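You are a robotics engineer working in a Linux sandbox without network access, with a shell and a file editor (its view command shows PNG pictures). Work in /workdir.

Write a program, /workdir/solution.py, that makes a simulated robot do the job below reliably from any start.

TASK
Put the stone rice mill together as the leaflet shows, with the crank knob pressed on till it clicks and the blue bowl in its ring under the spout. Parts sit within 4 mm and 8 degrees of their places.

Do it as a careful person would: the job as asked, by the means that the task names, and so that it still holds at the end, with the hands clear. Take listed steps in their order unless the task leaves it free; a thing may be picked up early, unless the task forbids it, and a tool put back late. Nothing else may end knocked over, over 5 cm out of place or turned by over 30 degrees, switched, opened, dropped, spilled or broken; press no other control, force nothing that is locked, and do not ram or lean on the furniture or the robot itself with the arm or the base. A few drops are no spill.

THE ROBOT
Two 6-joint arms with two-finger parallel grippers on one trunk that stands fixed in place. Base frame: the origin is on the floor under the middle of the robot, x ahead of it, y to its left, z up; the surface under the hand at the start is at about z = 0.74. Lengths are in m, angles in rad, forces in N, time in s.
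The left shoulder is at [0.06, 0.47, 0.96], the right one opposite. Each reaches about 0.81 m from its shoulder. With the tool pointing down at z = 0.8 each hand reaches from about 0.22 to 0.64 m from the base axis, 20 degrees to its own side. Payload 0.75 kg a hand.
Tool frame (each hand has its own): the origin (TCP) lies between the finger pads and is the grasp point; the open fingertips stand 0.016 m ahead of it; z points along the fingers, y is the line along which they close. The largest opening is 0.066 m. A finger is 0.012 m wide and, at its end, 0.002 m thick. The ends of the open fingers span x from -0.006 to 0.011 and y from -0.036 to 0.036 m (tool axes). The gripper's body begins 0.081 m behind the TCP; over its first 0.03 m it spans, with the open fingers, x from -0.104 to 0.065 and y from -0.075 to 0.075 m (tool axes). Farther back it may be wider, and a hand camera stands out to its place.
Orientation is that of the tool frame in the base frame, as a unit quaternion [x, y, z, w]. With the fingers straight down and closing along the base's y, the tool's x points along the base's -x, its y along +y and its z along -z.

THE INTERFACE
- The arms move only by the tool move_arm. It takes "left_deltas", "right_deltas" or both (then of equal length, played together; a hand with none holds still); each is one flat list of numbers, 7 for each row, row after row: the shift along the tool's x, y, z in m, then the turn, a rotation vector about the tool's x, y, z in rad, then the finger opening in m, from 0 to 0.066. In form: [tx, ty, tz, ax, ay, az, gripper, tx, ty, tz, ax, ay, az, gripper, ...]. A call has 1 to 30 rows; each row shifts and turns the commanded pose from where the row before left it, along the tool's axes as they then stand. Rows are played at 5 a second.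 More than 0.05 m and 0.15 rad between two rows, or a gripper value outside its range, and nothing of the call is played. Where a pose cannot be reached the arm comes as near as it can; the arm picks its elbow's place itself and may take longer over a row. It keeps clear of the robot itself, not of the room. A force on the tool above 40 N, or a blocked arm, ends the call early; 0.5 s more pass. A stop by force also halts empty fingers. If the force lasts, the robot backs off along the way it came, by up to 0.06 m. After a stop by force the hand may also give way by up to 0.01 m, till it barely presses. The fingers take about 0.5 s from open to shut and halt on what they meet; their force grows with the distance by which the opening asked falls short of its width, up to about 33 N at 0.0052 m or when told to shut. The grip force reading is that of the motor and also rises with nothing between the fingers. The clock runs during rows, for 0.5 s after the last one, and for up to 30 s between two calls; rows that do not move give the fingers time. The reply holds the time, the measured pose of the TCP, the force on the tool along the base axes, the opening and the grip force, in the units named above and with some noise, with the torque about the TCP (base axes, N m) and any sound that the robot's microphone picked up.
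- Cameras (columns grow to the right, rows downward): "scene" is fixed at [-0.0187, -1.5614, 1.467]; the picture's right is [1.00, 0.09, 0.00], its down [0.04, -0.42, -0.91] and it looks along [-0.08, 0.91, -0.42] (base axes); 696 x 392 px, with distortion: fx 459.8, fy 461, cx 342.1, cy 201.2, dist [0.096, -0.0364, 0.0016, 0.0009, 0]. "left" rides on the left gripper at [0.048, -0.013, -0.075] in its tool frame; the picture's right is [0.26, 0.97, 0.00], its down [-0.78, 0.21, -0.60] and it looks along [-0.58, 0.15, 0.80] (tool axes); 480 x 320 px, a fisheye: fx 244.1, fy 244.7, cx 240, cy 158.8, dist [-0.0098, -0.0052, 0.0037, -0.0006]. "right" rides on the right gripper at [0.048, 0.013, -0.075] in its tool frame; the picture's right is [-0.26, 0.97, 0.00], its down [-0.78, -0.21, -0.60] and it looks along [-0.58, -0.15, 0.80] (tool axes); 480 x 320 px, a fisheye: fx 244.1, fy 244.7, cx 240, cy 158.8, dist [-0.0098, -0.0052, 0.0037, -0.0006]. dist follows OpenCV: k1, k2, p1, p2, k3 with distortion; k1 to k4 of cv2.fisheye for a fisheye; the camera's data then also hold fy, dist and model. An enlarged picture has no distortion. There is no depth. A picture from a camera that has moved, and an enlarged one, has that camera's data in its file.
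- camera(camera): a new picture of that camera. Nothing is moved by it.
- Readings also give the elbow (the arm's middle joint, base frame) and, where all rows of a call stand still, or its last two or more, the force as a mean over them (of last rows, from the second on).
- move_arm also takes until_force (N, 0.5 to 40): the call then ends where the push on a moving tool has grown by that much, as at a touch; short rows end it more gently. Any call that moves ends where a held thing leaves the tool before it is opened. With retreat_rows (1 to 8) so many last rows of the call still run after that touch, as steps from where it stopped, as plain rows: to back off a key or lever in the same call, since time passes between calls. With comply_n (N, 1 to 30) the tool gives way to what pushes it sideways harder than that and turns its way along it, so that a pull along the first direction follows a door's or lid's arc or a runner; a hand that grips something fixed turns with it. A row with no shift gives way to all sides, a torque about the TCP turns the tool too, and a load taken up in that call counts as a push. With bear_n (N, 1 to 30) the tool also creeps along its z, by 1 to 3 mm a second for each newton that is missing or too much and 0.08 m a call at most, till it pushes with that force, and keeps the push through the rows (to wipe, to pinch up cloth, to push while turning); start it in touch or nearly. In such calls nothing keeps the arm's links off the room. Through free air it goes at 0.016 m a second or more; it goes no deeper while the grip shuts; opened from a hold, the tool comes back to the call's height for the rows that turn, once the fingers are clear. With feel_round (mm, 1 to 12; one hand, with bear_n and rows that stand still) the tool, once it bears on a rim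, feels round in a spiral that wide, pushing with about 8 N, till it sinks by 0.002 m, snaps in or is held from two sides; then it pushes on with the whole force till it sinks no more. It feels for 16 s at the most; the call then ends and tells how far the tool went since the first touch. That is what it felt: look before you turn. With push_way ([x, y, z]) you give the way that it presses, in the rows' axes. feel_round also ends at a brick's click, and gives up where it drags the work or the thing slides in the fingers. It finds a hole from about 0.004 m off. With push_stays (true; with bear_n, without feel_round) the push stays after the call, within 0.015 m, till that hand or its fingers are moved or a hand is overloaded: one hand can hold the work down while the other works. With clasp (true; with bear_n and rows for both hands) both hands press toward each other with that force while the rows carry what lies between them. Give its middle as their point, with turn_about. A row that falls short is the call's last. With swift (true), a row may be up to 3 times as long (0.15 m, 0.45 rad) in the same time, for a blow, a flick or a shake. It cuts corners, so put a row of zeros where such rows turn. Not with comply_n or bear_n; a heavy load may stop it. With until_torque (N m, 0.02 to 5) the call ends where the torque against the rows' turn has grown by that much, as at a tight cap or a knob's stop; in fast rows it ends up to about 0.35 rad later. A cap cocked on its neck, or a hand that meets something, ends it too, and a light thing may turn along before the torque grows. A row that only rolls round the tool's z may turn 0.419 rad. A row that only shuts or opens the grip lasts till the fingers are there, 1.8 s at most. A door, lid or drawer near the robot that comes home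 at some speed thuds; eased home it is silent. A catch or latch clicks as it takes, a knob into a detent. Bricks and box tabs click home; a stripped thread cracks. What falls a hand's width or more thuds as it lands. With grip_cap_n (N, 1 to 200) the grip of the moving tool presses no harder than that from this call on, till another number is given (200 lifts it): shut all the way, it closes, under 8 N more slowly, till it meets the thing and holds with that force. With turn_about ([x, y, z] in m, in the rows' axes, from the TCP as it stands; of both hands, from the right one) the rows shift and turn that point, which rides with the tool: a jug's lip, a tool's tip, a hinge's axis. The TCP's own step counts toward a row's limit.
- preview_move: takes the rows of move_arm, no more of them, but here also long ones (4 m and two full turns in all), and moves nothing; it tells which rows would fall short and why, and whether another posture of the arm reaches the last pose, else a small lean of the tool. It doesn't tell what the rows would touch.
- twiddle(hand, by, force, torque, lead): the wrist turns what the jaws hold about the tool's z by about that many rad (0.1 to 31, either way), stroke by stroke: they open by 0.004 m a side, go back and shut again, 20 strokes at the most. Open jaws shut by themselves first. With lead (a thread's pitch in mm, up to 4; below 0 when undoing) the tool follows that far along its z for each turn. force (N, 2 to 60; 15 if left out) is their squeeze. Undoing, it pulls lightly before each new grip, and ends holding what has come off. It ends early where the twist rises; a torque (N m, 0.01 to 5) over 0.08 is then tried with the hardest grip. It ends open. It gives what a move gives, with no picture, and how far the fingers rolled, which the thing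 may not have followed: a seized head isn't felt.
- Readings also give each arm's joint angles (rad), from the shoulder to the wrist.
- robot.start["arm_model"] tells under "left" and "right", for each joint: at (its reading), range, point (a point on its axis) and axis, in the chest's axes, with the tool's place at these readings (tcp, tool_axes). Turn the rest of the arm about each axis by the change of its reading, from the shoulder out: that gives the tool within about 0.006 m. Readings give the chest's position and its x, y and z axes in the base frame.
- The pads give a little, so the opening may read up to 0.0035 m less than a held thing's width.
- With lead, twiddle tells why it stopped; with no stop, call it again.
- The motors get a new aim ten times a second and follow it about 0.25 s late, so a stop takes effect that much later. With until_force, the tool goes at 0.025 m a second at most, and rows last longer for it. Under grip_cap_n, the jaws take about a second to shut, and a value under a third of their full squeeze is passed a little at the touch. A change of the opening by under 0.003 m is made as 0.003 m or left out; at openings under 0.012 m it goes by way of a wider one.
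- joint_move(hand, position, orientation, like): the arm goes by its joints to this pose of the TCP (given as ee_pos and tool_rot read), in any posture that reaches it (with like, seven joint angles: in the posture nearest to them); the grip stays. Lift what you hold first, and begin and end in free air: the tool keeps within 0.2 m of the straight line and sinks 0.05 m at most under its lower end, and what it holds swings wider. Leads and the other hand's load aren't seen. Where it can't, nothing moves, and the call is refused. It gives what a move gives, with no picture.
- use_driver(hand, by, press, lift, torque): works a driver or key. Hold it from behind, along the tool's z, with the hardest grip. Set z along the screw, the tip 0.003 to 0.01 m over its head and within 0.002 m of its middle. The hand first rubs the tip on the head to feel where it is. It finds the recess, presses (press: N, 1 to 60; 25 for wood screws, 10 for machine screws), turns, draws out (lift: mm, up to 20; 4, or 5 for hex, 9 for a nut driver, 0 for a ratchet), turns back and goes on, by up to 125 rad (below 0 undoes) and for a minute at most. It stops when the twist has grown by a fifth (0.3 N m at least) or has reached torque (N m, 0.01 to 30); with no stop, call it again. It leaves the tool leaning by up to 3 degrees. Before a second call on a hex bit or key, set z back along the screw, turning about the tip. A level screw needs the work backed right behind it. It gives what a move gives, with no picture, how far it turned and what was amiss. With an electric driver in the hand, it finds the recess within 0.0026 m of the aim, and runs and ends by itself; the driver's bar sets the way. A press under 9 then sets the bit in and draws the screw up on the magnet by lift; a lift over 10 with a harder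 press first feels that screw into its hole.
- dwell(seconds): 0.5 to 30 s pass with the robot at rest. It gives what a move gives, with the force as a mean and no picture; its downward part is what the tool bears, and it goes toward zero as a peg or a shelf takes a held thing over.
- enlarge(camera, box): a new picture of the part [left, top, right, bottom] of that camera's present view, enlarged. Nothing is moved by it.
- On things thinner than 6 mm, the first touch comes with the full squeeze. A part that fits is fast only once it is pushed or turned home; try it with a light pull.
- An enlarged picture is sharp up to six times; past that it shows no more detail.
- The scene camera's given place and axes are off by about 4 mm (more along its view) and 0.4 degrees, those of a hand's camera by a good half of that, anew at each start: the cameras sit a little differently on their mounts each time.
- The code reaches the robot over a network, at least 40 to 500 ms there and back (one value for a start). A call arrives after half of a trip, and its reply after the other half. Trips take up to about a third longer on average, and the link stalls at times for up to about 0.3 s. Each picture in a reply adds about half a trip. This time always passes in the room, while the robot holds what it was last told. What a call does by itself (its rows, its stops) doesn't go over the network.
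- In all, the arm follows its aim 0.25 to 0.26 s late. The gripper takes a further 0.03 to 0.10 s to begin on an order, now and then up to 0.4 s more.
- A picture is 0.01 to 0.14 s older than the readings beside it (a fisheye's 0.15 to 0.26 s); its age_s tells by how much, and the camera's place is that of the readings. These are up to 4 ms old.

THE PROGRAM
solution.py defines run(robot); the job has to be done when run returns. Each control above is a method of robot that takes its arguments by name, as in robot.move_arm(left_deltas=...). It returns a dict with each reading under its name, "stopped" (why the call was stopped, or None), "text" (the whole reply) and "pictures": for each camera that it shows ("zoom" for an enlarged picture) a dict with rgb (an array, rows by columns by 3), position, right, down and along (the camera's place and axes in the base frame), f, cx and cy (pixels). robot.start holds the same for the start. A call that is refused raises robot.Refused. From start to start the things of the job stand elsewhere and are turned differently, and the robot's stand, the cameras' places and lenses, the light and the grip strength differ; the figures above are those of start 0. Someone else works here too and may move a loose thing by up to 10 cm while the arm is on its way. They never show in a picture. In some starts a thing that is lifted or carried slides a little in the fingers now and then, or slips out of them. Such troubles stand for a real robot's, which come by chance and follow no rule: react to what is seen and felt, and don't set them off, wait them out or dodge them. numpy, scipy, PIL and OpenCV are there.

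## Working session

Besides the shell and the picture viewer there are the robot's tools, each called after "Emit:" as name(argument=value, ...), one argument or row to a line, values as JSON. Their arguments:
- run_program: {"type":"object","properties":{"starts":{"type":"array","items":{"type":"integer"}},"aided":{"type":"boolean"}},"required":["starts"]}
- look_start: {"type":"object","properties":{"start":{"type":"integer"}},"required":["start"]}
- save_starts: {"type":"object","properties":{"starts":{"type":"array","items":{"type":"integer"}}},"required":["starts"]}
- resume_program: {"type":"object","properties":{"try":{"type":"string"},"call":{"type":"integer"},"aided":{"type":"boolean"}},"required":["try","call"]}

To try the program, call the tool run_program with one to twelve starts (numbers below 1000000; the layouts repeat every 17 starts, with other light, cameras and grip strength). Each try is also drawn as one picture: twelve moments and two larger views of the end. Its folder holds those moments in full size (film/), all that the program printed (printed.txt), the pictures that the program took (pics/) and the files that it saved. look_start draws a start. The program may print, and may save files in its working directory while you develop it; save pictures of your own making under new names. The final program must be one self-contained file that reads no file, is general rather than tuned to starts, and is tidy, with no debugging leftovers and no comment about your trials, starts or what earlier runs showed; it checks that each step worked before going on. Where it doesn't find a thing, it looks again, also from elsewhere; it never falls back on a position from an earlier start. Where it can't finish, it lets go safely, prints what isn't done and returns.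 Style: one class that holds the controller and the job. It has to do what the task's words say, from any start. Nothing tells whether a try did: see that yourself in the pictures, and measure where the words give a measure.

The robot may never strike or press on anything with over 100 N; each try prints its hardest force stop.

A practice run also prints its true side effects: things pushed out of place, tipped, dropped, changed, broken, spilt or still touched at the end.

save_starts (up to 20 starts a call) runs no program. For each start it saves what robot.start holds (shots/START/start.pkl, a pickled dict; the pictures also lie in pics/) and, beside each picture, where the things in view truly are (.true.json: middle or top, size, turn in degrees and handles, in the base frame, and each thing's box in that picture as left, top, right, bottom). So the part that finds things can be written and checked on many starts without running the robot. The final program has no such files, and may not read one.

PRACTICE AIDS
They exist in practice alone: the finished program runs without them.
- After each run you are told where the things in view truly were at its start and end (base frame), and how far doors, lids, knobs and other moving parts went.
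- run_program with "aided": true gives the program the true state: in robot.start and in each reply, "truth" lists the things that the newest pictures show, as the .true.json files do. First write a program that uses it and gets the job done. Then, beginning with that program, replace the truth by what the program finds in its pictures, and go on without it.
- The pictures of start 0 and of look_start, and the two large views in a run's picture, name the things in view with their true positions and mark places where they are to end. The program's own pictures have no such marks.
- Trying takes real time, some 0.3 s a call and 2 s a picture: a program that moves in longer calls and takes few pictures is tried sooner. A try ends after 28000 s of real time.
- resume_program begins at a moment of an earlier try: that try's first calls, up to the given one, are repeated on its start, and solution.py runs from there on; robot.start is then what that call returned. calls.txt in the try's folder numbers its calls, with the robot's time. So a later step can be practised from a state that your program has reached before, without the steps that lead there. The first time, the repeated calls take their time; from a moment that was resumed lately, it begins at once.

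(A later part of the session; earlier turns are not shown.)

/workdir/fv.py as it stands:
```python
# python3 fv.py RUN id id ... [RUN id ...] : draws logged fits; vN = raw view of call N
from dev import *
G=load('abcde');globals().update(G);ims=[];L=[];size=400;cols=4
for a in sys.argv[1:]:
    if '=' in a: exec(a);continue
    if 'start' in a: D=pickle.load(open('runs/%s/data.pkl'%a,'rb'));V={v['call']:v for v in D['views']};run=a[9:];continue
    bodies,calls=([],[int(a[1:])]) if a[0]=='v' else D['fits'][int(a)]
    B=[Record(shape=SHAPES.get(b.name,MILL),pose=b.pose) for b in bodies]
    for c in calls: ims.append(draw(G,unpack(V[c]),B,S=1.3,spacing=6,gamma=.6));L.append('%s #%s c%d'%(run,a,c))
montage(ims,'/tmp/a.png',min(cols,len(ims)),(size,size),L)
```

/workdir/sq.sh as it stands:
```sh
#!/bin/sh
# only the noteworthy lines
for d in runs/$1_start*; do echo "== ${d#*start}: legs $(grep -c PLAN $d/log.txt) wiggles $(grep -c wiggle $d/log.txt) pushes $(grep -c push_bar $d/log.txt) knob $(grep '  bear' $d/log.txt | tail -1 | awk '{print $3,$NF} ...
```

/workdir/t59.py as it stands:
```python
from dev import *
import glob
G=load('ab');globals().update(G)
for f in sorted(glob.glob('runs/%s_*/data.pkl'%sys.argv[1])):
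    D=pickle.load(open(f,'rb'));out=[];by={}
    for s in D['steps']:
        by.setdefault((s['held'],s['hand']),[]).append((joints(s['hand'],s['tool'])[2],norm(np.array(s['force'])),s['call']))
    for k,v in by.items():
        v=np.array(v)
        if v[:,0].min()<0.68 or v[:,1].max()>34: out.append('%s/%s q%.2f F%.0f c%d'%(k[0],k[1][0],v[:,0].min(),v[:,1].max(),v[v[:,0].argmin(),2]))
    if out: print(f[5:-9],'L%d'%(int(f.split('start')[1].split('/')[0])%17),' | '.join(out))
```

Emit:
run_program(
  starts=[285,286,287,288,289,291,293,294,298,299,300,304],
)

```text
start 285: the program ran to its end; ended at 1009 s after 824 calls; force stops 0; side effects: none; picture: runs/065_start285/film.png
truly, at the start (base frame, m): mill base middle [0.541, 0.001, 0.808], turned -90.0 degrees; pivot peg middle [0.377, -0.421, 0.748], turned -175.0 degrees; bronze bush middle [0.46, -0.361, 0.761], turned 28.0 degrees; top stone middle [0.507, 0.321, 0.782], turned -76.0 degrees; crank pin middle [0.469, -0.293, 0.797], turned 65.0 degrees; crank grip middle [0.406, 0.192, 0.779], turned -109.0 degrees; rice hopper middle [0.701, -0.304, 0.773], turned -114.0 degrees; small blue bowl middle [0.324, 0.05, 0.773], turned -146.0 degrees; crank knob middle [0.328, 0.38, 0.762], turned -33.0 degrees; mill board middle [0.501, 0.028, 0.753], turned -90.0 degrees
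truly, at the end (base frame, m): mill base middle [0.541, 0.001, 0.808], turned -90.0 degrees; pivot peg middle [0.542, 0.058, 0.863], turned -124.0 degrees; bronze bush middle [0.542, 0.058, 0.873], turned 49.0 degrees; top stone middle [0.543, 0.076, 0.894], turned 91.0 degrees; crank grip middle [0.542, 0.141, 0.956], turned -137.0 degrees; rice hopper middle [0.505, 0.057, 0.921], turned -98.0 degrees; small blue bowl middle [0.54, -0.112, 0.785], turned -176.0 degrees; crank knob middle [0.542, 0.141, 0.996], turned 73.0 degrees

start 286: the program ran to its end; ended at 1247 s after 800 calls; force stops 0; side effects: none; picture: runs/065_start286/film.png
truly, at the start (base frame, m): mill base middle [0.591, 0.001, 0.808], turned -90.0 degrees; pivot peg middle [0.395, -0.364, 0.775], turned -23.0 degrees; bronze bush middle [0.391, -0.126, 0.761], turned 107.0 degrees; top stone middle [0.612, 0.316, 0.782], turned -75.0 degrees; crank pin middle [0.568, -0.23, 0.797], turned 180.0 degrees; crank grip middle [0.488, 0.213, 0.779], turned 42.0 degrees; rice hopper middle [0.729, -0.29, 0.785], turned -84.0 degrees; small blue bowl middle [0.393, -0.022, 0.773], turned 131.0 degrees; crank knob middle [0.46, 0.341, 0.762], turned 100.0 degrees; mill board middle [0.551, 0.028, 0.753], turned -90.0 degrees
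truly, at the end (base frame, m): mill base middle [0.592, 0.0, 0.808], turned -90.0 degrees; pivot peg middle [0.593, 0.058, 0.865], turned -101.0 degrees; bronze bush middle [0.593, 0.058, 0.873], turned 105.0 degrees; top stone middle [0.594, 0.075, 0.894], turned 92.0 degrees; crank grip middle [0.591, 0.14, 0.956], turned 132.0 degrees; rice hopper middle [0.556, 0.057, 0.921], turned -70.0 degrees; small blue bowl middle [0.592, -0.111, 0.785], turned 128.0 degrees; crank knob middle [0.592, 0.14, 0.996], turned -139.0 degrees

start 287: the program ran to its end; ended at 1130 s after 858 calls; force stops 0; side effects: none; picture: runs/065_start287/film.png
truly, at the start (base frame, m): mill base middle [0.496, 0.222, 0.808], turned -89.0 degrees; pivot peg middle [0.294, -0.199, 0.748], turned -179.0 degrees; bronze bush middle [0.353, -0.058, 0.761], turned 178.0 degrees; top stone middle [0.538, 0.52, 0.782], turned -128.0 degrees; crank pin middle [0.295, 0.072, 0.797], turned 132.0 degrees; crank grip middle [0.391, 0.505, 0.779], turned 57.0 degrees; rice hopper middle [0.578, 0.005, 0.785], turned 31.0 degrees; small blue bowl middle [0.325, 0.195, 0.773], turned 67.0 degrees; crank knob middle [0.236, 0.298, 0.75], turned -32.0 degrees; mill board middle [0.456, 0.248, 0.753], turned -89.0 degrees
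truly, at the end (base frame, m): mill base middle [0.496, 0.222, 0.808], turned -89.0 degrees; pivot peg middle [0.494, 0.279, 0.864], turned 13.0 degrees; bronze bush middle [0.494, 0.279, 0.873], turned -105.0 degrees; top stone middle [0.492, 0.297, 0.894], turned 90.0 degrees; crank pin middle [0.492, 0.362, 0.949], turned 176.0 degrees; crank grip middle [0.492, 0.362, 0.956], turned 44.0 degrees; rice hopper middle [0.453, 0.279, 0.921], turned 46.0 degrees; small blue bowl middle [0.501, 0.109, 0.785], turned 82.0 degrees; crank knob middle [0.492, 0.362, 0.996], turned -101.0 degrees; purple puto pack middle [0.446, -0.485, 0.762], turned 3.0 degrees; mill board middle [0.456, 0.248, 0.753], turned -89.0 degrees

start 288: the program ran to its end; ended at 1072 s after 772 calls; force stops 0; side effects: none; picture: runs/065_start288/film.png
truly, at the start (base frame, m): mill base middle [0.546, -0.073, 0.808], turned -89.0 degrees; pivot peg middle [0.538, -0.348, 0.775], turned 172.0 degrees; bronze bush middle [0.492, -0.304, 0.761], turned -12.0 degrees; top stone middle [0.566, 0.244, 0.782], turned -28.0 degrees; crank pin middle [0.366, -0.412, 0.797], turned -8.0 degrees; crank grip middle [0.417, 0.216, 0.779], turned 101.0 degrees; rice hopper middle [0.715, -0.294, 0.773], turned 26.0 degrees; small blue bowl middle [0.371, -0.274, 0.773], turned 16.0 degrees; crank knob middle [0.403, 0.332, 0.762], turned 54.0 degrees; mill board middle [0.506, -0.047, 0.753], turned -89.0 degrees
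truly, at the end (base frame, m): mill base middle [0.547, -0.073, 0.808], turned -89.0 degrees; bronze bush middle [0.547, -0.016, 0.873], turned -119.0 degrees; top stone middle [0.547, 0.001, 0.894], turned 93.0 degrees; crank pin middle [0.544, 0.066, 0.949], turned 42.0 degrees; crank grip middle [0.545, 0.066, 0.956], turned -137.0 degrees; rice hopper middle [0.509, -0.018, 0.921], turned 58.0 degrees; small blue bowl middle [0.55, -0.186, 0.785], turned 31.0 degrees; crank knob middle [0.544, 0.066, 0.996], turned 145.0 degrees

start 289: the program ran to its end; ended at 908 s after 673 calls; force stops 0; side effects: none; picture: runs/065_start289/film.png
truly, at the start (base frame, m): mill base middle [0.482, -0.097, 0.808], turned -89.0 degrees; pivot peg middle [0.476, -0.524, 0.748], turned -7.0 degrees; bronze bush middle [0.401, -0.327, 0.761], turned -45.0 degrees; top stone middle [0.43, 0.173, 0.782], turned 87.0 degrees; crank pin middle [0.274, -0.318, 0.797], turned 160.0 degrees; crank grip middle [0.323, 0.091, 0.779], turned -126.0 degrees; rice hopper middle [0.516, -0.376, 0.785], turned 49.0 degrees; small blue bowl middle [0.304, -0.102, 0.773], turned -178.0 degrees; crank knob middle [0.311, 0.319, 0.762], turned 133.0 degrees; mill board middle [0.441, -0.071, 0.753], turned -89.0 degrees
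truly, at the end (base frame, m): mill base middle [0.482, -0.097, 0.808], turned -89.0 degrees; pivot peg middle [0.481, -0.04, 0.863], turned 148.0 degrees; bronze bush middle [0.482, -0.04, 0.873], turned -100.0 degrees; top stone middle [0.481, -0.024, 0.894], turned 93.0 degrees; crank pin middle [0.478, 0.042, 0.949], turned -105.0 degrees; crank grip middle [0.479, 0.042, 0.956], turned 115.0 degrees; rice hopper middle [0.443, -0.043, 0.921], turned 80.0 degrees; small blue bowl middle [0.484, -0.208, 0.785], turned 175.0 degrees; crank knob middle [0.478, 0.042, 0.996], turned 14.0 degrees

start 291: the program ran to its end; ended at 932 s after 799 calls; force stops 0; side effects: none; picture: runs/065_start291/film.png
truly, at the start (base frame, m): mill base middle [0.525, 0.074, 0.808], turned -164.0 degrees; pivot peg middle [0.562, -0.365, 0.748], turned 178.0 degrees; bronze bush middle [0.478, -0.249, 0.761], turned -91.0 degrees; top stone middle [0.657, 0.38, 0.782], turned 63.0 degrees; crank pin middle [0.363, -0.3, 0.785], turned -140.0 degrees; crank grip middle [0.497, 0.267, 0.779], turned -14.0 degrees; rice hopper middle [0.698, -0.18, 0.785], turned -126.0 degrees; small blue bowl middle [0.396, -0.168, 0.774], turned -103.0 degrees; crank knob middle [0.49, 0.457, 0.762], turned -13.0 degrees; mill board middle [0.551, 0.078, 0.753], turned -90.0 degrees
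truly, at the end (base frame, m): mill base middle [0.525, 0.074, 0.808], turned -164.0 degrees; bronze bush middle [0.58, 0.091, 0.873], turned -49.0 degrees; top stone middle [0.597, 0.095, 0.894], turned 15.0 degrees; crank pin middle [0.66, 0.112, 0.949], turned -127.0 degrees; crank grip middle [0.661, 0.112, 0.956], turned 61.0 degrees; rice hopper middle [0.57, 0.128, 0.921], turned -80.0 degrees; small blue bowl middle [0.418, 0.044, 0.785], turned -101.0 degrees

start 293: the program ran to its end; ended at 1116 s after 884 calls; force stops 0; side effects: none; picture: runs/065_start293/film.png
truly, at the start (base frame, m): mill base middle [0.492, 0.074, 0.808], turned -91.0 degrees; pivot peg middle [0.366, -0.223, 0.775], turned 30.0 degrees; bronze bush middle [0.299, -0.254, 0.761], turned 115.0 degrees; top stone middle [0.546, 0.342, 0.782], turned -83.0 degrees; crank pin middle [0.376, -0.279, 0.797], turned 21.0 degrees; crank grip middle [0.322, 0.176, 0.779], turned 125.0 degrees; rice hopper middle [0.659, -0.24, 0.761], turned 86.0 degrees; small blue bowl middle [0.323, -0.001, 0.773], turned 96.0 degrees; crank knob middle [0.303, 0.113, 0.762], turned -76.0 degrees; mill board middle [0.452, 0.103, 0.753], turned -91.0 degrees
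truly, at the end (base frame, m): mill base middle [0.492, 0.074, 0.808], turned -91.0 degrees; pivot peg middle [0.493, 0.132, 0.863], turned 56.0 degrees; bronze bush middle [0.493, 0.132, 0.873], turned 159.0 degrees; top stone middle [0.493, 0.15, 0.894], turned 90.0 degrees; crank pin middle [0.493, 0.215, 0.949], turned 81.0 degrees; crank grip middle [0.493, 0.215, 0.956], turned 141.0 degrees; rice hopper middle [0.455, 0.132, 0.921], turned 67.0 degrees; small blue bowl middle [0.49, -0.036, 0.785], turned 90.0 degrees; crank knob middle [0.493, 0.215, 0.996], turned -46.0 degrees; purple puto pack middle [0.446, -0.585, 0.762], turned 3.0 degrees

start 294: the program ran to its end; ended at 957 s after 776 calls; force stops 0; side effects: none; picture: runs/065_start294/film.png
truly, at the start (base frame, m): mill base middle [0.54, -0.031, 0.808], turned -89.0 degrees; pivot peg middle [0.374, -0.383, 0.775], turned 169.0 degrees; bronze bush middle [0.444, -0.448, 0.753], turned 0.0 degrees; top stone middle [0.587, 0.281, 0.782], turned -32.0 degrees; crank pin middle [0.429, -0.24, 0.797], turned 19.0 degrees; crank grip middle [0.355, 0.255, 0.779], turned 15.0 degrees; rice hopper middle [0.56, -0.368, 0.785], turned 117.0 degrees; small blue bowl middle [0.339, -0.065, 0.773], turned 115.0 degrees; crank knob middle [0.327, 0.128, 0.762], turned -54.0 degrees; mill board middle [0.5, -0.004, 0.753], turned -89.0 degrees
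truly, at the end (base frame, m): mill base middle [0.541, -0.031, 0.808], turned -89.0 degrees; pivot peg middle [0.541, 0.027, 0.863], turned -55.0 degrees; bronze bush middle [0.541, 0.026, 0.873], turned 135.0 degrees; top stone middle [0.541, 0.043, 0.894], turned 93.0 degrees; crank pin middle [0.539, 0.109, 0.949], turned 62.0 degrees; crank grip middle [0.54, 0.108, 0.956], turned 118.0 degrees; rice hopper middle [0.504, 0.024, 0.921], turned -107.0 degrees; small blue bowl middle [0.542, -0.142, 0.785], turned 121.0 degrees; crank knob middle [0.539, 0.109, 0.996], turned 78.0 degrees

start 298: the program ran to its end; ended at 1009 s after 748 calls; force stops 0; side effects: none; picture: runs/065_start298/film.png
truly, at the start (base frame, m): mill base middle [0.559, 0.139, 0.808], turned -3.0 degrees; pivot peg middle [0.39, -0.274, 0.748], turned -1.0 degrees; bronze bush middle [0.399, -0.123, 0.761], turned 27.0 degrees; top stone middle [0.543, 0.427, 0.782], turned 165.0 degrees; crank pin middle [0.586, -0.233, 0.797], turned -7.0 degrees; crank grip middle [0.398, 0.361, 0.779], turned 179.0 degrees; rice hopper middle [0.633, -0.141, 0.785], turned -35.0 degrees; small blue bowl middle [0.315, -0.118, 0.773], turned 2.0 degrees; crank knob middle [0.316, 0.256, 0.762], turned -169.0 degrees; mill board middle [0.484, 0.181, 0.753], turned -89.0 degrees
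truly, at the end (base frame, m): mill base middle [0.56, 0.139, 0.808], turned -3.0 degrees; pivot peg middle [0.503, 0.141, 0.863], turned -158.0 degrees; bronze bush middle [0.503, 0.141, 0.873], turned 147.0 degrees; top stone middle [0.485, 0.143, 0.894], turned 178.0 degrees; crank grip middle [0.42, 0.144, 0.956], turned 148.0 degrees; rice hopper middle [0.501, 0.104, 0.921], turned -24.0 degrees; small blue bowl middle [0.673, 0.132, 0.785], turned 42.0 degrees; crank knob middle [0.42, 0.145, 0.996], turned 174.0 degrees; purple puto pack middle [0.496, -0.535, 0.762], turned 3.0 degrees; mill board middle [0.484, 0.181, 0.753], turned -89.0 degrees

start 299: the program ran to its end; ended at 985 s after 675 calls; force stops 0; side effects: none; picture: runs/065_start299/film.png
truly, at the start (base frame, m): mill base middle [0.491, -0.099, 0.808], turned -90.0 degrees; pivot peg middle [0.492, -0.459, 0.775], turned -36.0 degrees; bronze bush middle [0.402, -0.388, 0.761], turned 126.0 degrees; top stone middle [0.497, 0.211, 0.782], turned 45.0 degrees; crank pin middle [0.453, -0.391, 0.797], turned -86.0 degrees; crank grip middle [0.295, 0.057, 0.779], turned 0.0 degrees; rice hopper middle [0.663, -0.427, 0.761], turned -92.0 degrees; small blue bowl middle [0.309, -0.217, 0.773], turned -177.0 degrees; crank knob middle [0.284, 0.227, 0.762], turned -82.0 degrees; mill board middle [0.451, -0.072, 0.753], turned -90.0 degrees
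truly, at the end (base frame, m): mill base middle [0.492, -0.099, 0.808], turned -90.0 degrees; pivot peg middle [0.492, -0.042, 0.863], turned 11.0 degrees; bronze bush middle [0.493, -0.042, 0.873], turned -162.0 degrees; top stone middle [0.494, -0.024, 0.894], turned 90.0 degrees; crank pin middle [0.494, 0.041, 0.949], turned -174.0 degrees; crank grip middle [0.494, 0.041, 0.956], turned -105.0 degrees; rice hopper middle [0.455, -0.042, 0.921], turned -142.0 degrees; small blue bowl middle [0.491, -0.212, 0.785], turned -179.0 degrees; crank knob middle [0.494, 0.041, 0.996], turned 40.0 degrees

start 300: the program ran to its end; ended at 1047 s after 802 calls; force stops 0; side effects: none; picture: runs/065_start300/film.png
truly, at the start (base frame, m): mill base middle [0.492, -0.187, 0.808], turned -88.0 degrees; pivot peg middle [0.244, -0.352, 0.748], turned -76.0 degrees; bronze bush middle [0.493, -0.471, 0.761], turned 15.0 degrees; top stone middle [0.483, 0.109, 0.782], turned -70.0 degrees; crank pin middle [0.395, -0.49, 0.797], turned -46.0 degrees; crank grip middle [0.318, 0.107, 0.779], turned 85.0 degrees; rice hopper middle [0.658, -0.275, 0.773], turned -97.0 degrees; small blue bowl middle [0.475, -0.569, 0.773], turned -4.0 degrees; crank knob middle [0.286, 0.24, 0.762], turned 22.0 degrees; mill board middle [0.452, -0.16, 0.753], turned -88.0 degrees
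truly, at the end (base frame, m): mill base middle [0.493, -0.187, 0.808], turned -88.0 degrees; pivot peg middle [0.491, -0.129, 0.863], turned 103.0 degrees; bronze bush middle [0.491, -0.128, 0.873], turned 40.0 degrees; top stone middle [0.491, -0.111, 0.894], turned 91.0 degrees; crank grip middle [0.49, -0.045, 0.956], turned 75.0 degrees; rice hopper middle [0.453, -0.13, 0.921], turned -66.0 degrees; small blue bowl middle [0.497, -0.299, 0.785], turned 27.0 degrees; crank knob middle [0.49, -0.046, 0.996], turned 111.0 degrees; mill board middle [0.452, -0.16, 0.753], turned -88.0 degrees

start 304: the program ran to its end; ended at 2745 s after 1890 calls; force stops 0; side effects: none; picture: runs/065_start304/film.png
truly, at the start (base frame, m): mill base middle [0.496, 0.222, 0.808], turned -89.0 degrees; pivot peg middle [0.294, -0.199, 0.748], turned -179.0 degrees; bronze bush middle [0.353, -0.058, 0.761], turned 178.0 degrees; top stone middle [0.538, 0.52, 0.782], turned -128.0 degrees; crank pin middle [0.295, 0.072, 0.797], turned 132.0 degrees; crank grip middle [0.391, 0.505, 0.779], turned 57.0 degrees; rice hopper middle [0.578, 0.005, 0.785], turned 31.0 degrees; small blue bowl middle [0.325, 0.195, 0.773], turned 67.0 degrees; crank knob middle [0.236, 0.298, 0.75], turned -32.0 degrees; mill board middle [0.456, 0.248, 0.753], turned -89.0 degrees
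truly, at the end (base frame, m): mill base middle [0.496, 0.222, 0.808], turned -89.0 degrees; bronze bush middle [0.494, 0.279, 0.873], turned -108.0 degrees; top stone middle [0.493, 0.297, 0.894], turned 90.0 degrees; crank pin middle [0.492, 0.363, 0.949], turned -179.0 degrees; crank grip middle [0.492, 0.363, 0.956], turned 45.0 degrees; rice hopper middle [0.578, 0.005, 0.785], turned 31.0 degrees; small blue bowl middle [0.325, 0.195, 0.773], turned 67.0 degrees; crank knob middle [0.452, 0.279, 0.911], turned -105.0 degrees; mill board middle [0.456, 0.248, 0.753], turned -89.0 degrees; mill leaflet middle [0.812, 0.421, 0.873], turned -95.0 degrees; purple puto pack middle [0.446, -0.485, 0.762], turned 3.0 degrees
```

```bash
cd /workdir; export OMP_NUM_THREADS=1; ./sq.sh 065 | cut -c1-170; python3 t59.py 065
```

```text
== 285: legs 11 wiggles 3 pushes 2 knob -9 True pokes 0 bowl [-1.5  0.6 -0.2] True
== 286: legs 10 wiggles 6 pushes 2 knob -8 True pokes 1 bowl [ 0.5  0.6 -0.5] True
== 287: legs 12 wiggles 2 pushes 1 knob -10 True pokes 1 bowl [ 1.2 -1.1  0.2] True
  SEEK knob [0.33 0.08 0.76]
== 288: legs 10 wiggles 3 pushes 1 knob -8 True pokes 0 bowl [ 1.2 -1.4 -0.4] True
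== 289: legs 8 wiggles 2 pushes 2 knob -9 True pokes 0 bowl [-0.4  1.7 -0.1] True
== 291: legs 12 wiggles 7 pushes 0 knob -8 True pokes 0 bowl [ 0.8  0.8 -0.4] True
== 293: legs 12 wiggles 2 pushes 0 knob -9 True pokes 1 bowl [ 0.8  1.4 -0.5] True
== 294: legs 14 wiggles 3 pushes 1 knob -10 True pokes 0 bowl [ 0.9  0.7 -0.5] True
== 298: legs 11 wiggles 3 pushes 0 knob -9 True pokes 0 bowl [ 0.6 -1.1 -0.3] True
== 299: legs 9 wiggles 2 pushes 1 knob -8 True pokes 0 bowl [ 0.3  0.1 -0.1] True
== 300: legs 10 wiggles 1 pushes 0 knob -8 True pokes 1 bowl [ 0.4  0.7 -0.1] True
  SEEK bowl [ 0.48 -0.6   0.76]
== 304: legs 12 wiggles 3 pushes 3 knob -6 False pokes 0 bowl 
PRINT Trouble: the knob did not stay in its seat.
  SEEK knob [0.49 0.36 1.  ]
PRINT Trouble: there is no way to carry the knob.
  SEEK knob [0.73 0.35 0.75]
PRINT Trouble: the knob was not found.
  SEEK knob [0.73 0.35 0.75]
PRINT Trouble: there is no way to carry the knob.
  SEEK knob [0.72 0.3  0.75]
  SEEK knob [0.72 0.42 0.75]
  SEEK knob [0.54 0.38 0.88]
PRINT Trouble: the knob was not found.
  SEEK knob [0.54 0.38 0.88]
  SEEK knob [0.54 0.38 0.88]
PRINT Trouble: the knob is not rightly in the fingers.
065_start285 L13 None/l q0.56 F30 c403 | stone/l q0.69 F36 c327
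065_start286 L14 peg/r q0.61 F27 c101 | None/l q0.62 F27 c458 | hopper/r q0.66 F25 c700
065_start288 L16 stone/l q0.79 F34 c280
065_start289 L0 None/l q0.65 F30 c318
065_start291 L2 peg/r q0.54 F23 c100 | stone/l q0.68 F26 c301
065_start294 L5 stone/l q0.84 F36 c325
065_start298 L9 peg/r q0.52 F25 c108 | bowl/l q0.62 F27 c722
065_start299 L10 stone/l q0.57 F22 c224
```

View /workdir/runs/065_start304/film.png

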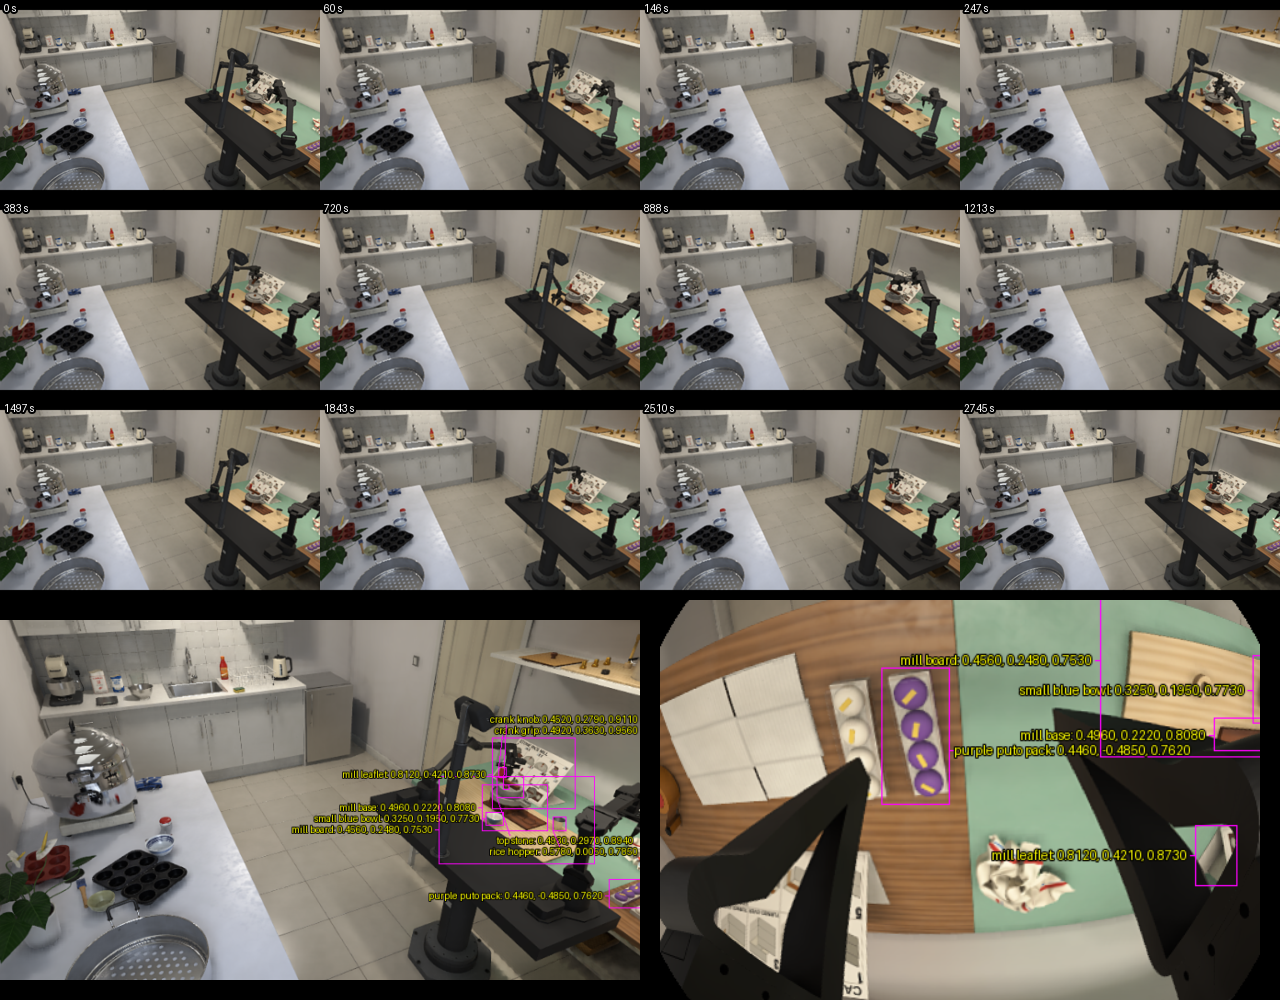

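```bash
cd /workdir; grep -n "PLAN knob" runs/065_start304/log.txt; awk '/PLAN knob/{f=1} f' runs/065_start304/log.txt | grep -v "identify\|^  scan" | cut -c1-190 | head -150
```

```text
475:PLAN knob left cost 14.3 5^ [0.32 0.05 0.77] t=711 cpu 6.3
515:PLAN knob right cost 12.2 40^ [ 0.39 -0.13  0.77] t=764 cpu 1.6
558:PLAN knob left cost 4.4 40 seat t=820 cpu 0.7
1086:PLAN knob left cost 12.3 20^ [0.31 0.05 0.77] t=1727 cpu 2.3
1189:PLAN knob left cost 10.5 27 [0.31 0.05 0.77] t=1957 cpu 7.6
1449:PLAN knob left cost 10.5 27 [0.34 0.09 0.77] t=2491 cpu 7.5
PLAN knob left cost 14.3 5^ [0.32 0.05 0.77] t=711 cpu 6.3
  refresh#74 knob 1.00 [232.1 299.7 750.4] t180 y180 cpu 0.3
    s568 err [ -0.6  -2.  -35.9] [-0.1 -0.2 -0.2] aim [-0.4 -3.8  0. ] F [2. 1. 6.]
    s569 err [  1.   -0.4 -27.2] [ 0.  -0.2 -0.2] aim [ 0.6 -3.6 -0.2] F [3. 1. 4.]
    s570 err [  0.5   0.7 -18.4] [ 0.1 -0.2 -0.1] aim [ 0.6 -2.7 -0.3] F [2. 1. 4.]
    s571 err [  0.1   0.7 -12.3] [ 0.1 -0.1  0.2] aim [ 0.4 -2.1 -1. ] F [2. 1. 4.]
    s572 err [-1.2  0.6 -8.7] [-0.1  0.3  0.3] aim [-0.9 -1.8 -0.9] F [2. 1. 5.]
    s573 err [ 0.   0.5 -7.3] [-0.1  0.3  0.1] aim [-0.5 -1.4 -1.4] F [2. 0. 5.]
    s574 err [ 3.   0.8 -4.8] [-0.1 -0.5  0.2] aim [ 2.5 -0.8 -0.4] F [-5. -1.  3.]
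    s575 err [ 1.1  0.  -3.3] [ 0.2 -0.  -0.2] aim [ 2.6 -1.  -0.4] F [-0. -0.  5.]
    s576 err [ 1.   0.5 -1.1] [ 0.1  0.  -0.3] aim [ 3.3 -0.4  0.3] F [-3.  1.  5.]
    s577 err [1.  0.1 0. ] [-0.  -0.1 -0.2] aim [ 4.  -0.5 -0.1] F [-4.  0.  5.]
  approached c577 [ 0.8 -0.7  0. ]
  fingers 578 0.0 -> 25.6  33N
    rose 39 of 30
 set_down 579 5^
  carried c580 [ 0.  -3.8 -2.7] [-1.01  0.71  1.33  0.    1.2   0.04]
  watch 2 0.30
  load#75 c583 knob 0.61 slid [-0.1  0.1 -0.5] [ 0.3 -0.1  0. ] tilt 179.4 cpu 1.1
    s584 err [  4.   -1.9 -27.8] [ 0.4 -0.8  0. ] aim [ 7.  -3.4  4.7] F [-9.  0.  3.]
    s585 err [  2.4   1.1 -18.6] [ 0.1 -0.4  0.5] aim [ 8.2 -1.9  4.9] F [-12.  -1.   3.]
    s586 err [ -0.5   0.8 -12.6] [-0.2 -0.1  0.5] aim [ 6.9 -1.4  4.1] F [-11.  -0.   4.]
    s587 err [ -3.2   1.4 -10.4] [-0.1  0.7  0.2] aim [ 3.9 -0.2  2.5] F [-1. -0.  3.]
    s588 err [-0.5  1.4 -5.3] [-0.  -0.2  0.2] aim [4.3 0.8 4.9] F [-10.   0.   2.]
    s589 err [-0.8  1.3 -4.2] [-0.   0.1 -0. ] aim [3.7 1.7 4.5] F [ 4. -0.  2.]
    s590 err [ 0.   1.  -2.5] [-0.1  0.   0. ] aim [4.  2.3 4.6] F [ 6. -0.  2.]
    s591 err [-0.2 -0.4 -1.7] [-0.1  0.3 -0.1] aim [3.8 1.6 3.9] F [ 3. -1.  4.]
    s592 err [ 2.4 -1.5  2.2] [ 0.2 -0.5  0. ] aim [6.2 0.2 6.3] F [-15.  -0.   3.]
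  approached c592 [-0.  -2.8  2.2]
    press
    s593 err [ 1.9 -2.2 -0.2] [ 0.3 -0.6  0. ] aim [ 5.7 -0.5  5.9] F [-13.  -1.   3.]
    s594 err [ 1.7 -2.3 -0.2] [ 0.3 -0.6  0. ] aim [ 5.6 -0.5  3.9] F [-11.  -0.   4.]
    s595 err [ 1.6 -2.3 -0.1] [ 0.3 -0.6  0. ] aim [ 5.5 -0.6  2. ] F [-14.  -1.   8.]
  pressed c595 to 0.1
  fingers 596 51.0 -> 50.5  0N
    rose 34 of 30
SNAP 597 
  fingers 600 66.0 -> 65.5  0N
    review#76 knob 0.70 [320.3  53.4 762.1] t180 y120
    review#77 bowl 1.23 [322.  195.4 772.6] t0 y0
PLAN knob right cost 12.2 40^ [ 0.39 -0.13  0.77] t=764 cpu 1.6
  refresh#78 knob 1.00 [320.9  54.4 761.9] t180 y105 cpu 0.3
    s608 err [  2.5  -0.6 -26.8] [ 0.  -0.8 -0.1] aim [ 7.4 -0.6  9.3] F [-11.   1.   5.]
    s609 err [ -0.7   0.5 -19.2] [0.3 0.3 0.4] aim [ 5.9 -0.1  7.9] F [-6.  1.  4.]
    s610 err [  0.5  -0.6 -11.1] [ 0.  -0.   0.3] aim [ 6.6 -0.9  8.8] F [-11.   2.   5.]
    s611 err [ 0.8 -0.6 -7.3] [-0.  -0.1  0.3] aim [ 7.3 -1.4  9.5] F [-12.   2.   6.]
    s612 err [-0.5 -0.4 -6.3] [-0.  -0.1  0.2] aim [ 6.6 -1.6  9. ] F [-13.   1.   5.]
    s613 err [-0.1 -0.8 -5.1] [ 0.   0.2 -0.3] aim [ 6.7 -2.3  8.7] F [-12.   3.   3.]
    s614 err [-0.6 -0.6 -2.9] [-0.3  0.  -0.1] aim [ 6.1 -2.6  9.4] F [-13.   2.   5.]
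    s615 err [-1.  -0.2 -1.9] [ 0.1  0.  -0.3] aim [ 5.4 -2.6  8.9] F [-12.   4.   4.]
    s616 err [-1.2  1.3 -1.4] [ 0.1  0.1 -0.3] aim [ 4.4 -1.3  7.9] F [-7.  3.  5.]
    s617 err [-1.8  1.3 -1.8] [ 0.1  0.3 -0.1] aim [ 3.  -0.4  6. ] F [ 0. -0.  5.]
    s618 err [-1.4  1.3 -1.2] [ 0.1  0.4 -0.3] aim [2.2 0.4 5. ] F [ 3. -0.  2.]
    s619 err [ 0.4 -0.1  1. ] [-0.3 -0.3 -0.4] aim [ 3.  -0.1  5.7] F [-3.  0.  4.]
  approached c619 [0.3 0.3 1. ]
  fingers 620 0.0 -> 25.8  34N
    rose 34 of 30
 set_down 621 50
  carried c623 [ 1.2 -0.4 -1.7] [ 0.49  0.69  1.65  1.    1.13 -2.22]
  watch 2 0.25
  load#79 c626 knob 0.84 slid [-0.7  0.5  0.5] [-0.1  0.9 -0.1] tilt 91.2 cpu 0.1
    s627 err [  2.4  -0.1 -28.2] [ 0.5 -0.2 -0.1] aim [ 2.8 -0.7  4.1] F [-2.  0.  4.]
    s628 err [  1.6   0.2 -19.6] [-0.  -0.   0.5] aim [ 3.6 -0.5  3.6] F [ 0. -0.  3.]
    s629 err [  3.5  -0.3 -10. ] [-0.3 -0.6  0.4] aim [ 6.5 -0.8  5.9] F [-9.  3.  5.]
    s630 err [ 0.4  0.6 -8. ] [0.  0.  0.8] aim [ 5.9 -0.1  5.4] F [-6.  1.  5.]
    s631 err [-0.9  0.9 -7. ] [0.1 0.3 0.9] aim [4.9 0.6 4.9] F [-5.  1.  6.]
    s632 err [-0.1  0.5 -4.7] [-0.  -0.1  1. ] aim [5.1 0.9 5.7] F [-9.  3.  5.]
    s633 err [ 0.   0.5 -3.9] [-0.1 -0.2  0.9] aim [5.1 1.2 5. ] F [-6.  2.  5.]
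    s634 err [ 0.7 -0.2 -2.3] [-0.2 -0.3  0.9] aim [5.8 0.9 5. ] F [-9.  3.  5.]
    s635 err [ 0.9 -0.8 -0.3] [-0.1 -0.2  0.6] aim [6.5 0.1 5.5] F [-9.  3.  4.]
  approached c635 [ 1.2  0.1 -0.3]
    press
    s636 err [ 0.4 -1.4 -2. ] [ 0.2 -0.2  0.4] aim [ 6.  -0.6  5.8] F [-10.   3.   6.]
    s637 err [ 0.8 -1.7  0.7] [ 0.2 -0.2  0.2] aim [ 6.4 -0.9  6.5] F [-10.   3.   5.]
    s638 err [ 0.6 -1.8  0.8] [ 0.1 -0.1  0.4] aim [ 6.2 -1.   4.6] F [-9.  3.  7.]
    s639 err [ 0.2 -1.8  0.8] [ 0.  -0.1  0.4] aim [ 5.9 -0.9  2.6] F [-13.   3.  12.]
  pressed c639 to -0.8
  fingers 640 51.0 -> 50.9  0N
    rose 41 of 35
SNAP 641 
  fingers 646 66.0 -> 65.9  0N
    review#80 knob 0.52 [ 380.4 -123.9  764.8] t90 y119
    review#81 bowl 1.21 [321.8 195.3 772.6] t0 y0
PLAN knob left cost 4.4 40 seat t=820 cpu 0.7
  refresh#82 knob 1.00 [ 378.2 -120.7  765. ] t90 y120 cpu 0.8
    s652 err [  1.6  -1.9 -29.4] [-0.  -0.2 -0.2] aim [ 6.5 -4.1  6.7] F [-7. -0.  4.]
    s653 err [  1.4   0.3 -17.1] [-0.1 -0.4  0.3] aim [ 7.4 -3.3  9.9] F [-14.  -0.   5.]
    s654 err [ 0.9  0.1 -9.9] [-0.1 -0.4  0.1] aim [ 7.9 -3.3 11.1] F [-15.   1.   5.]
    s655 err [ -1.2   1.  -10.1] [-0.   0.4  0.1] aim [ 6.4 -2.3  8.4] F [-9. -0.  5.]
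    s656 err [-1.1  1.3 -7.4] [ 0.1  0.3 -0. ] aim [ 5.6 -1.3  8.5] F [-13.   0.   4.]
    s657 err [-0.3  1.4 -5.3] [0.2 0.1 0.1] aim [ 5.7 -0.3  9.1] F [-7.  0.  4.]
    s658 err [ 0.5  1.4 -2.1] [-0.  -0.2  0.3] aim [ 6.3  0.6 10.9] F [-15.  -1.   4.]
    s659 err [ 0.7  0.5 -2. ] [ 0.  -0.2  0.1] aim [6.9 0.7 9.5] F [-13.   0.   5.]
    s660 err [0.9 0.2 0.9] [ 0.1 -0.4 -0. ] aim [ 7.6  0.7 10.9] F [-16.  -0.   6.]
  approached c660 [ 0.6 -0.7  0.9]
  fingers 661 0.0 -> 25.8  34N
    rose 30 of 30
 insert 662 50^ [-0.59  0.44  1.4   0.81  1.66  1.14]
  carried c663 [-0.7  0.7 -1.7] [-0.58  0.41  1.29  0.81  1.75  1.24]
  watch 2 0.52
  load#83 c667 knob 0.90 slid [-1.2 -0.1 -0.9] [ 0.1 -0.1  0.1] tilt 0.7 | tgt 0.89/44 [-1.  -1.8  0.1] rel [ 1.2  0.1 34.7] cpu 0.3
    s668 err [  0.9  -1.7 -15.4] [ 0.1 -0.4 -0.6] aim [ 0.2 -1.6  1.9] F [ 1. -2.  4.]
    s669 err [-0.4 -1.4 -9.6] [-0.2 -0.3 -0.6] aim [-0.6 -2.4  2.5] F [ 2. -1.  4.]
    s670 err [-0.3 -0.1 -7.1] [-0.2 -0.4 -0.7] aim [-0.8 -2.1  2.8] F [ 3. -1.  4.]
    s671 err [-0.3  0.3 -5.2] [-0.2  0.  -0.9] aim [-1.  -1.8  3.2] F [ 4. -1.  4.]
    s672 err [-0.1  0.  -3.6] [-0.2  0.  -0.9] aim [-1.  -1.8  3.3] F [ 4. -2.  4.]
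    s673 err [ 0.4  0.1 -2.4] [-0.1  0.1 -0.8] aim [-0.6 -1.7  3. ] F [ 4. -1.  4.]
    s674 err [-0.5  0.4 -1.6] [-0.1  0.2 -0.7] aim [-1.1 -1.4  2.3] F [ 2. -1.  4.]
    s675 err [ 0.2  1.2 -0. ] [ 0.3  0.1 -1. ] aim [-0.8 -0.4  2.3] F [-0.  0.  4.]
  approached c675 [ 0.5  1.1 -0. ]
  load#84 c678 knob 0.89 slid [-0.1 -0.  -0.2] [ 0.1 -0.1  0.2] tilt 0.7 | tgt 0.71/67 [-1.2 -2.2  0.6] rel [-0.6 -1.4 12.6] cpu 0.3
  load#85 c678 knob 0.89 slid [0.3 0.1 0. ] [-0.   0.1 -0. ] tilt 0.6 | tgt 0.74/65 [-2.1 -4.4  2.2] rel [ 0.5  1.  11.2] cpu 0.3
    s679 err [ 0.7 -1.5 -8. ] [ 0.4  0.1 -0.4] aim [ 0.1 -1.3  3.4] F [ 3. -2.  4.]
    s680 err [ 1.1 -0.9 -7.2] [ 0.1  0.  -0.1] aim [ 1.  -1.8  2.6] F [ 1. -1.  4.]
    s681 err [-0.  -0.3 -5.4] [-0.1 -0.1  0.2] aim [ 0.6 -1.8  3. ] F [ 1. -1.  3.]
    s682 err [-1.1 -0.3 -2. ] [-0.2 -0.3  0.6] aim [-0.5 -2.   4.9] F [ 5. -3.  2.]
    s683 err [-0.9  0.2 -0.2] [0.1 0.1 0.4] aim [-1.  -1.8  5.1] F [ 2. -0.  1.]
  approached c683 [-0.8  0.4 -0.2]
    press
    s684 err [-0.8  0.1 -6.6] [0.1 0.2 0.3] aim [-0.8 -1.8  3.2] F [ 3. -1.  4.]
    s685 err [-0.7 -0.1 -6.1] [-0.1  0.3  0.2] aim [-0.8 -2.   1.8] F [ 3. -1.  7.]
    s686 err [-1.2 -0.9 -5.7] [-0.4  0.4  0.3] aim [-1.2 -2.7  0.2] F [ 6. -3.  8.]
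  pressed c686 to 5.7
  wiggle 2.0
    press
    s688 err [-1.2  0.4 -4.6] [-0.4  0.6  0.4] aim [-1.2 -1.5 -0.7] F [ 1. -0.  7.]
  pressed c688 to 4.6
  wiggle 3.0
    press
    s690 err [-1.3  0.8 -2.5] [-0.7  0.6  0.6] aim [-1.3 -1.  -0.5] F [ 8. -3.  9.]
  pressed c690 to 2.5
  wiggle 2.0
    press
    s692 err [-0.7  0.7 -1.7] [-0.5  0.8  0.6] aim [-0.6 -1.1 -1.7] F [-0.  0.  8.]
    s693 err [-1.1  0.7 -1.1] [-0.7  0.8  0.7] aim [-1.1 -1.1 -3.1] F [ 7. -3. 11.]
    s694 err [-1.2  0.8 -0.3] [-0.6  1.   0.7] aim [-1.1 -1.  -4.3] F [ 5. -2. 12.]
    s695 err [-1.7  0.7  0.6] [-0.9  1.2  0.8] aim [-1.6 -1.  -5.5] F [ 9. -5. 16.]
  pressed c695 to -0.6
  load#86 c698 knob 0.62 slid [-0.6  0.3 -4.8] [0.8 2.9 0.9] tilt 3.6 | tgt 0.88/42 [-2.6 -6.3  2.3] rel [ 0.7 -3.4 -6. ] cpu 1.2
  bear c699 -2 N z 1000.3 [486.5 354.6] [ 2.5 -2.6 14.8] False
  bear c700 -3 N z 999.5 [486.3 354.6] [-1.2  0.5 15.3] False
  bear c701 -4 N z 999.0 [486.3 354.6] [-0.7  0.2 15.2] False
  bear c702 -5 N z 998.3 [486.5 354.4] [ 0.8 -3.3 17.1] False
  bear c703 -6 N z 996.6 [486.7 354. ] [-4.9  2.9 16.6] False
  fingers 706 51.0 -> 51.1  0N
    rose 51 of 46
  confirm#87 knob 0.40/207 0.82 [-1.3 -0.2  0.3] False
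  RAISE insert the knob did not stay in its seat
PRINT Trouble: the knob did not stay in its seat.
  fingers 712 66.0 -> 65.9  0N
```

```bash
cd /workdir; export OMP_NUM_THREADS=1; python3 fv.py size=380 cols=4 065_start304 83 84 85 86 87; awk '/PLAN pin/{f=1} /PLAN knob/{f=0} f' runs/065_start304/log.txt | grep  "load\|confirm\|stone#\|pressed\|wiggle\|watch" | cut -c1-190
```

```text
  watch 2 0.44
  load#62 c448 pin 0.71 slid [-0.5 -0.4  0. ] [ 0.5 -0.1 -0. ] tilt 1.0 | tgt 0.86/313 [-3.1  0.5  0.2] rel [ 1.8  0.1 33.1] cpu 0.7
  load#63 c456 pin 0.72 slid [ 0.1 -0.   0.1] [-0.1  0.1 -0. ] tilt 0.8 | tgt 0.86/301 [-3.   0.3  0.3] rel [ 0.  -0.8 12.2] cpu 0.7
  pressed c478 to -1.7
  load#64 c481 pin 0.85 slid [ 0.7  0.4 -0.6] [-0.6  0.4  0. ] tilt 1.1 | tgt 0.80/263 [-3.1  0.7  0.4] rel [ -0.    0.3 -21.6] cpu 0.3
  confirm#65 pin 0.87/172 0.79 [-0.5  0.3 -2. ] True
  watch 2 0.51
  load#69 c513 grip 0.89 slid [ 0.  -0.3 -0.5] [ 0.3 -0.1  0. ] tilt 0.9 | tgt 0.89/114 [-0.2  0.1 -0.5] rel [-1.4  4.1 34.7] cpu 0.3
  load#70 c519 grip 0.88 slid [-0.1  0.1  0.1] [ 0. -0. -0.] tilt 0.9 | tgt 0.88/127 [-0.1  0.3 -0.2] rel [-0.  -1.2 13.3] cpu 0.3
  pressed c550 to -1.2
  load#71 c553 grip 0.90 slid [ 0.8  0.  -0.3] [-0.1  1.6  0. ] tilt 0.1 | tgt 0.90/61 [-0.2  0.7 -0.8] rel [ -0.5   0.3 -64.8] cpu 0.3
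  confirm#72 grip 0.89/199 0.87 [-0.9  0.1 -0.3] True
```

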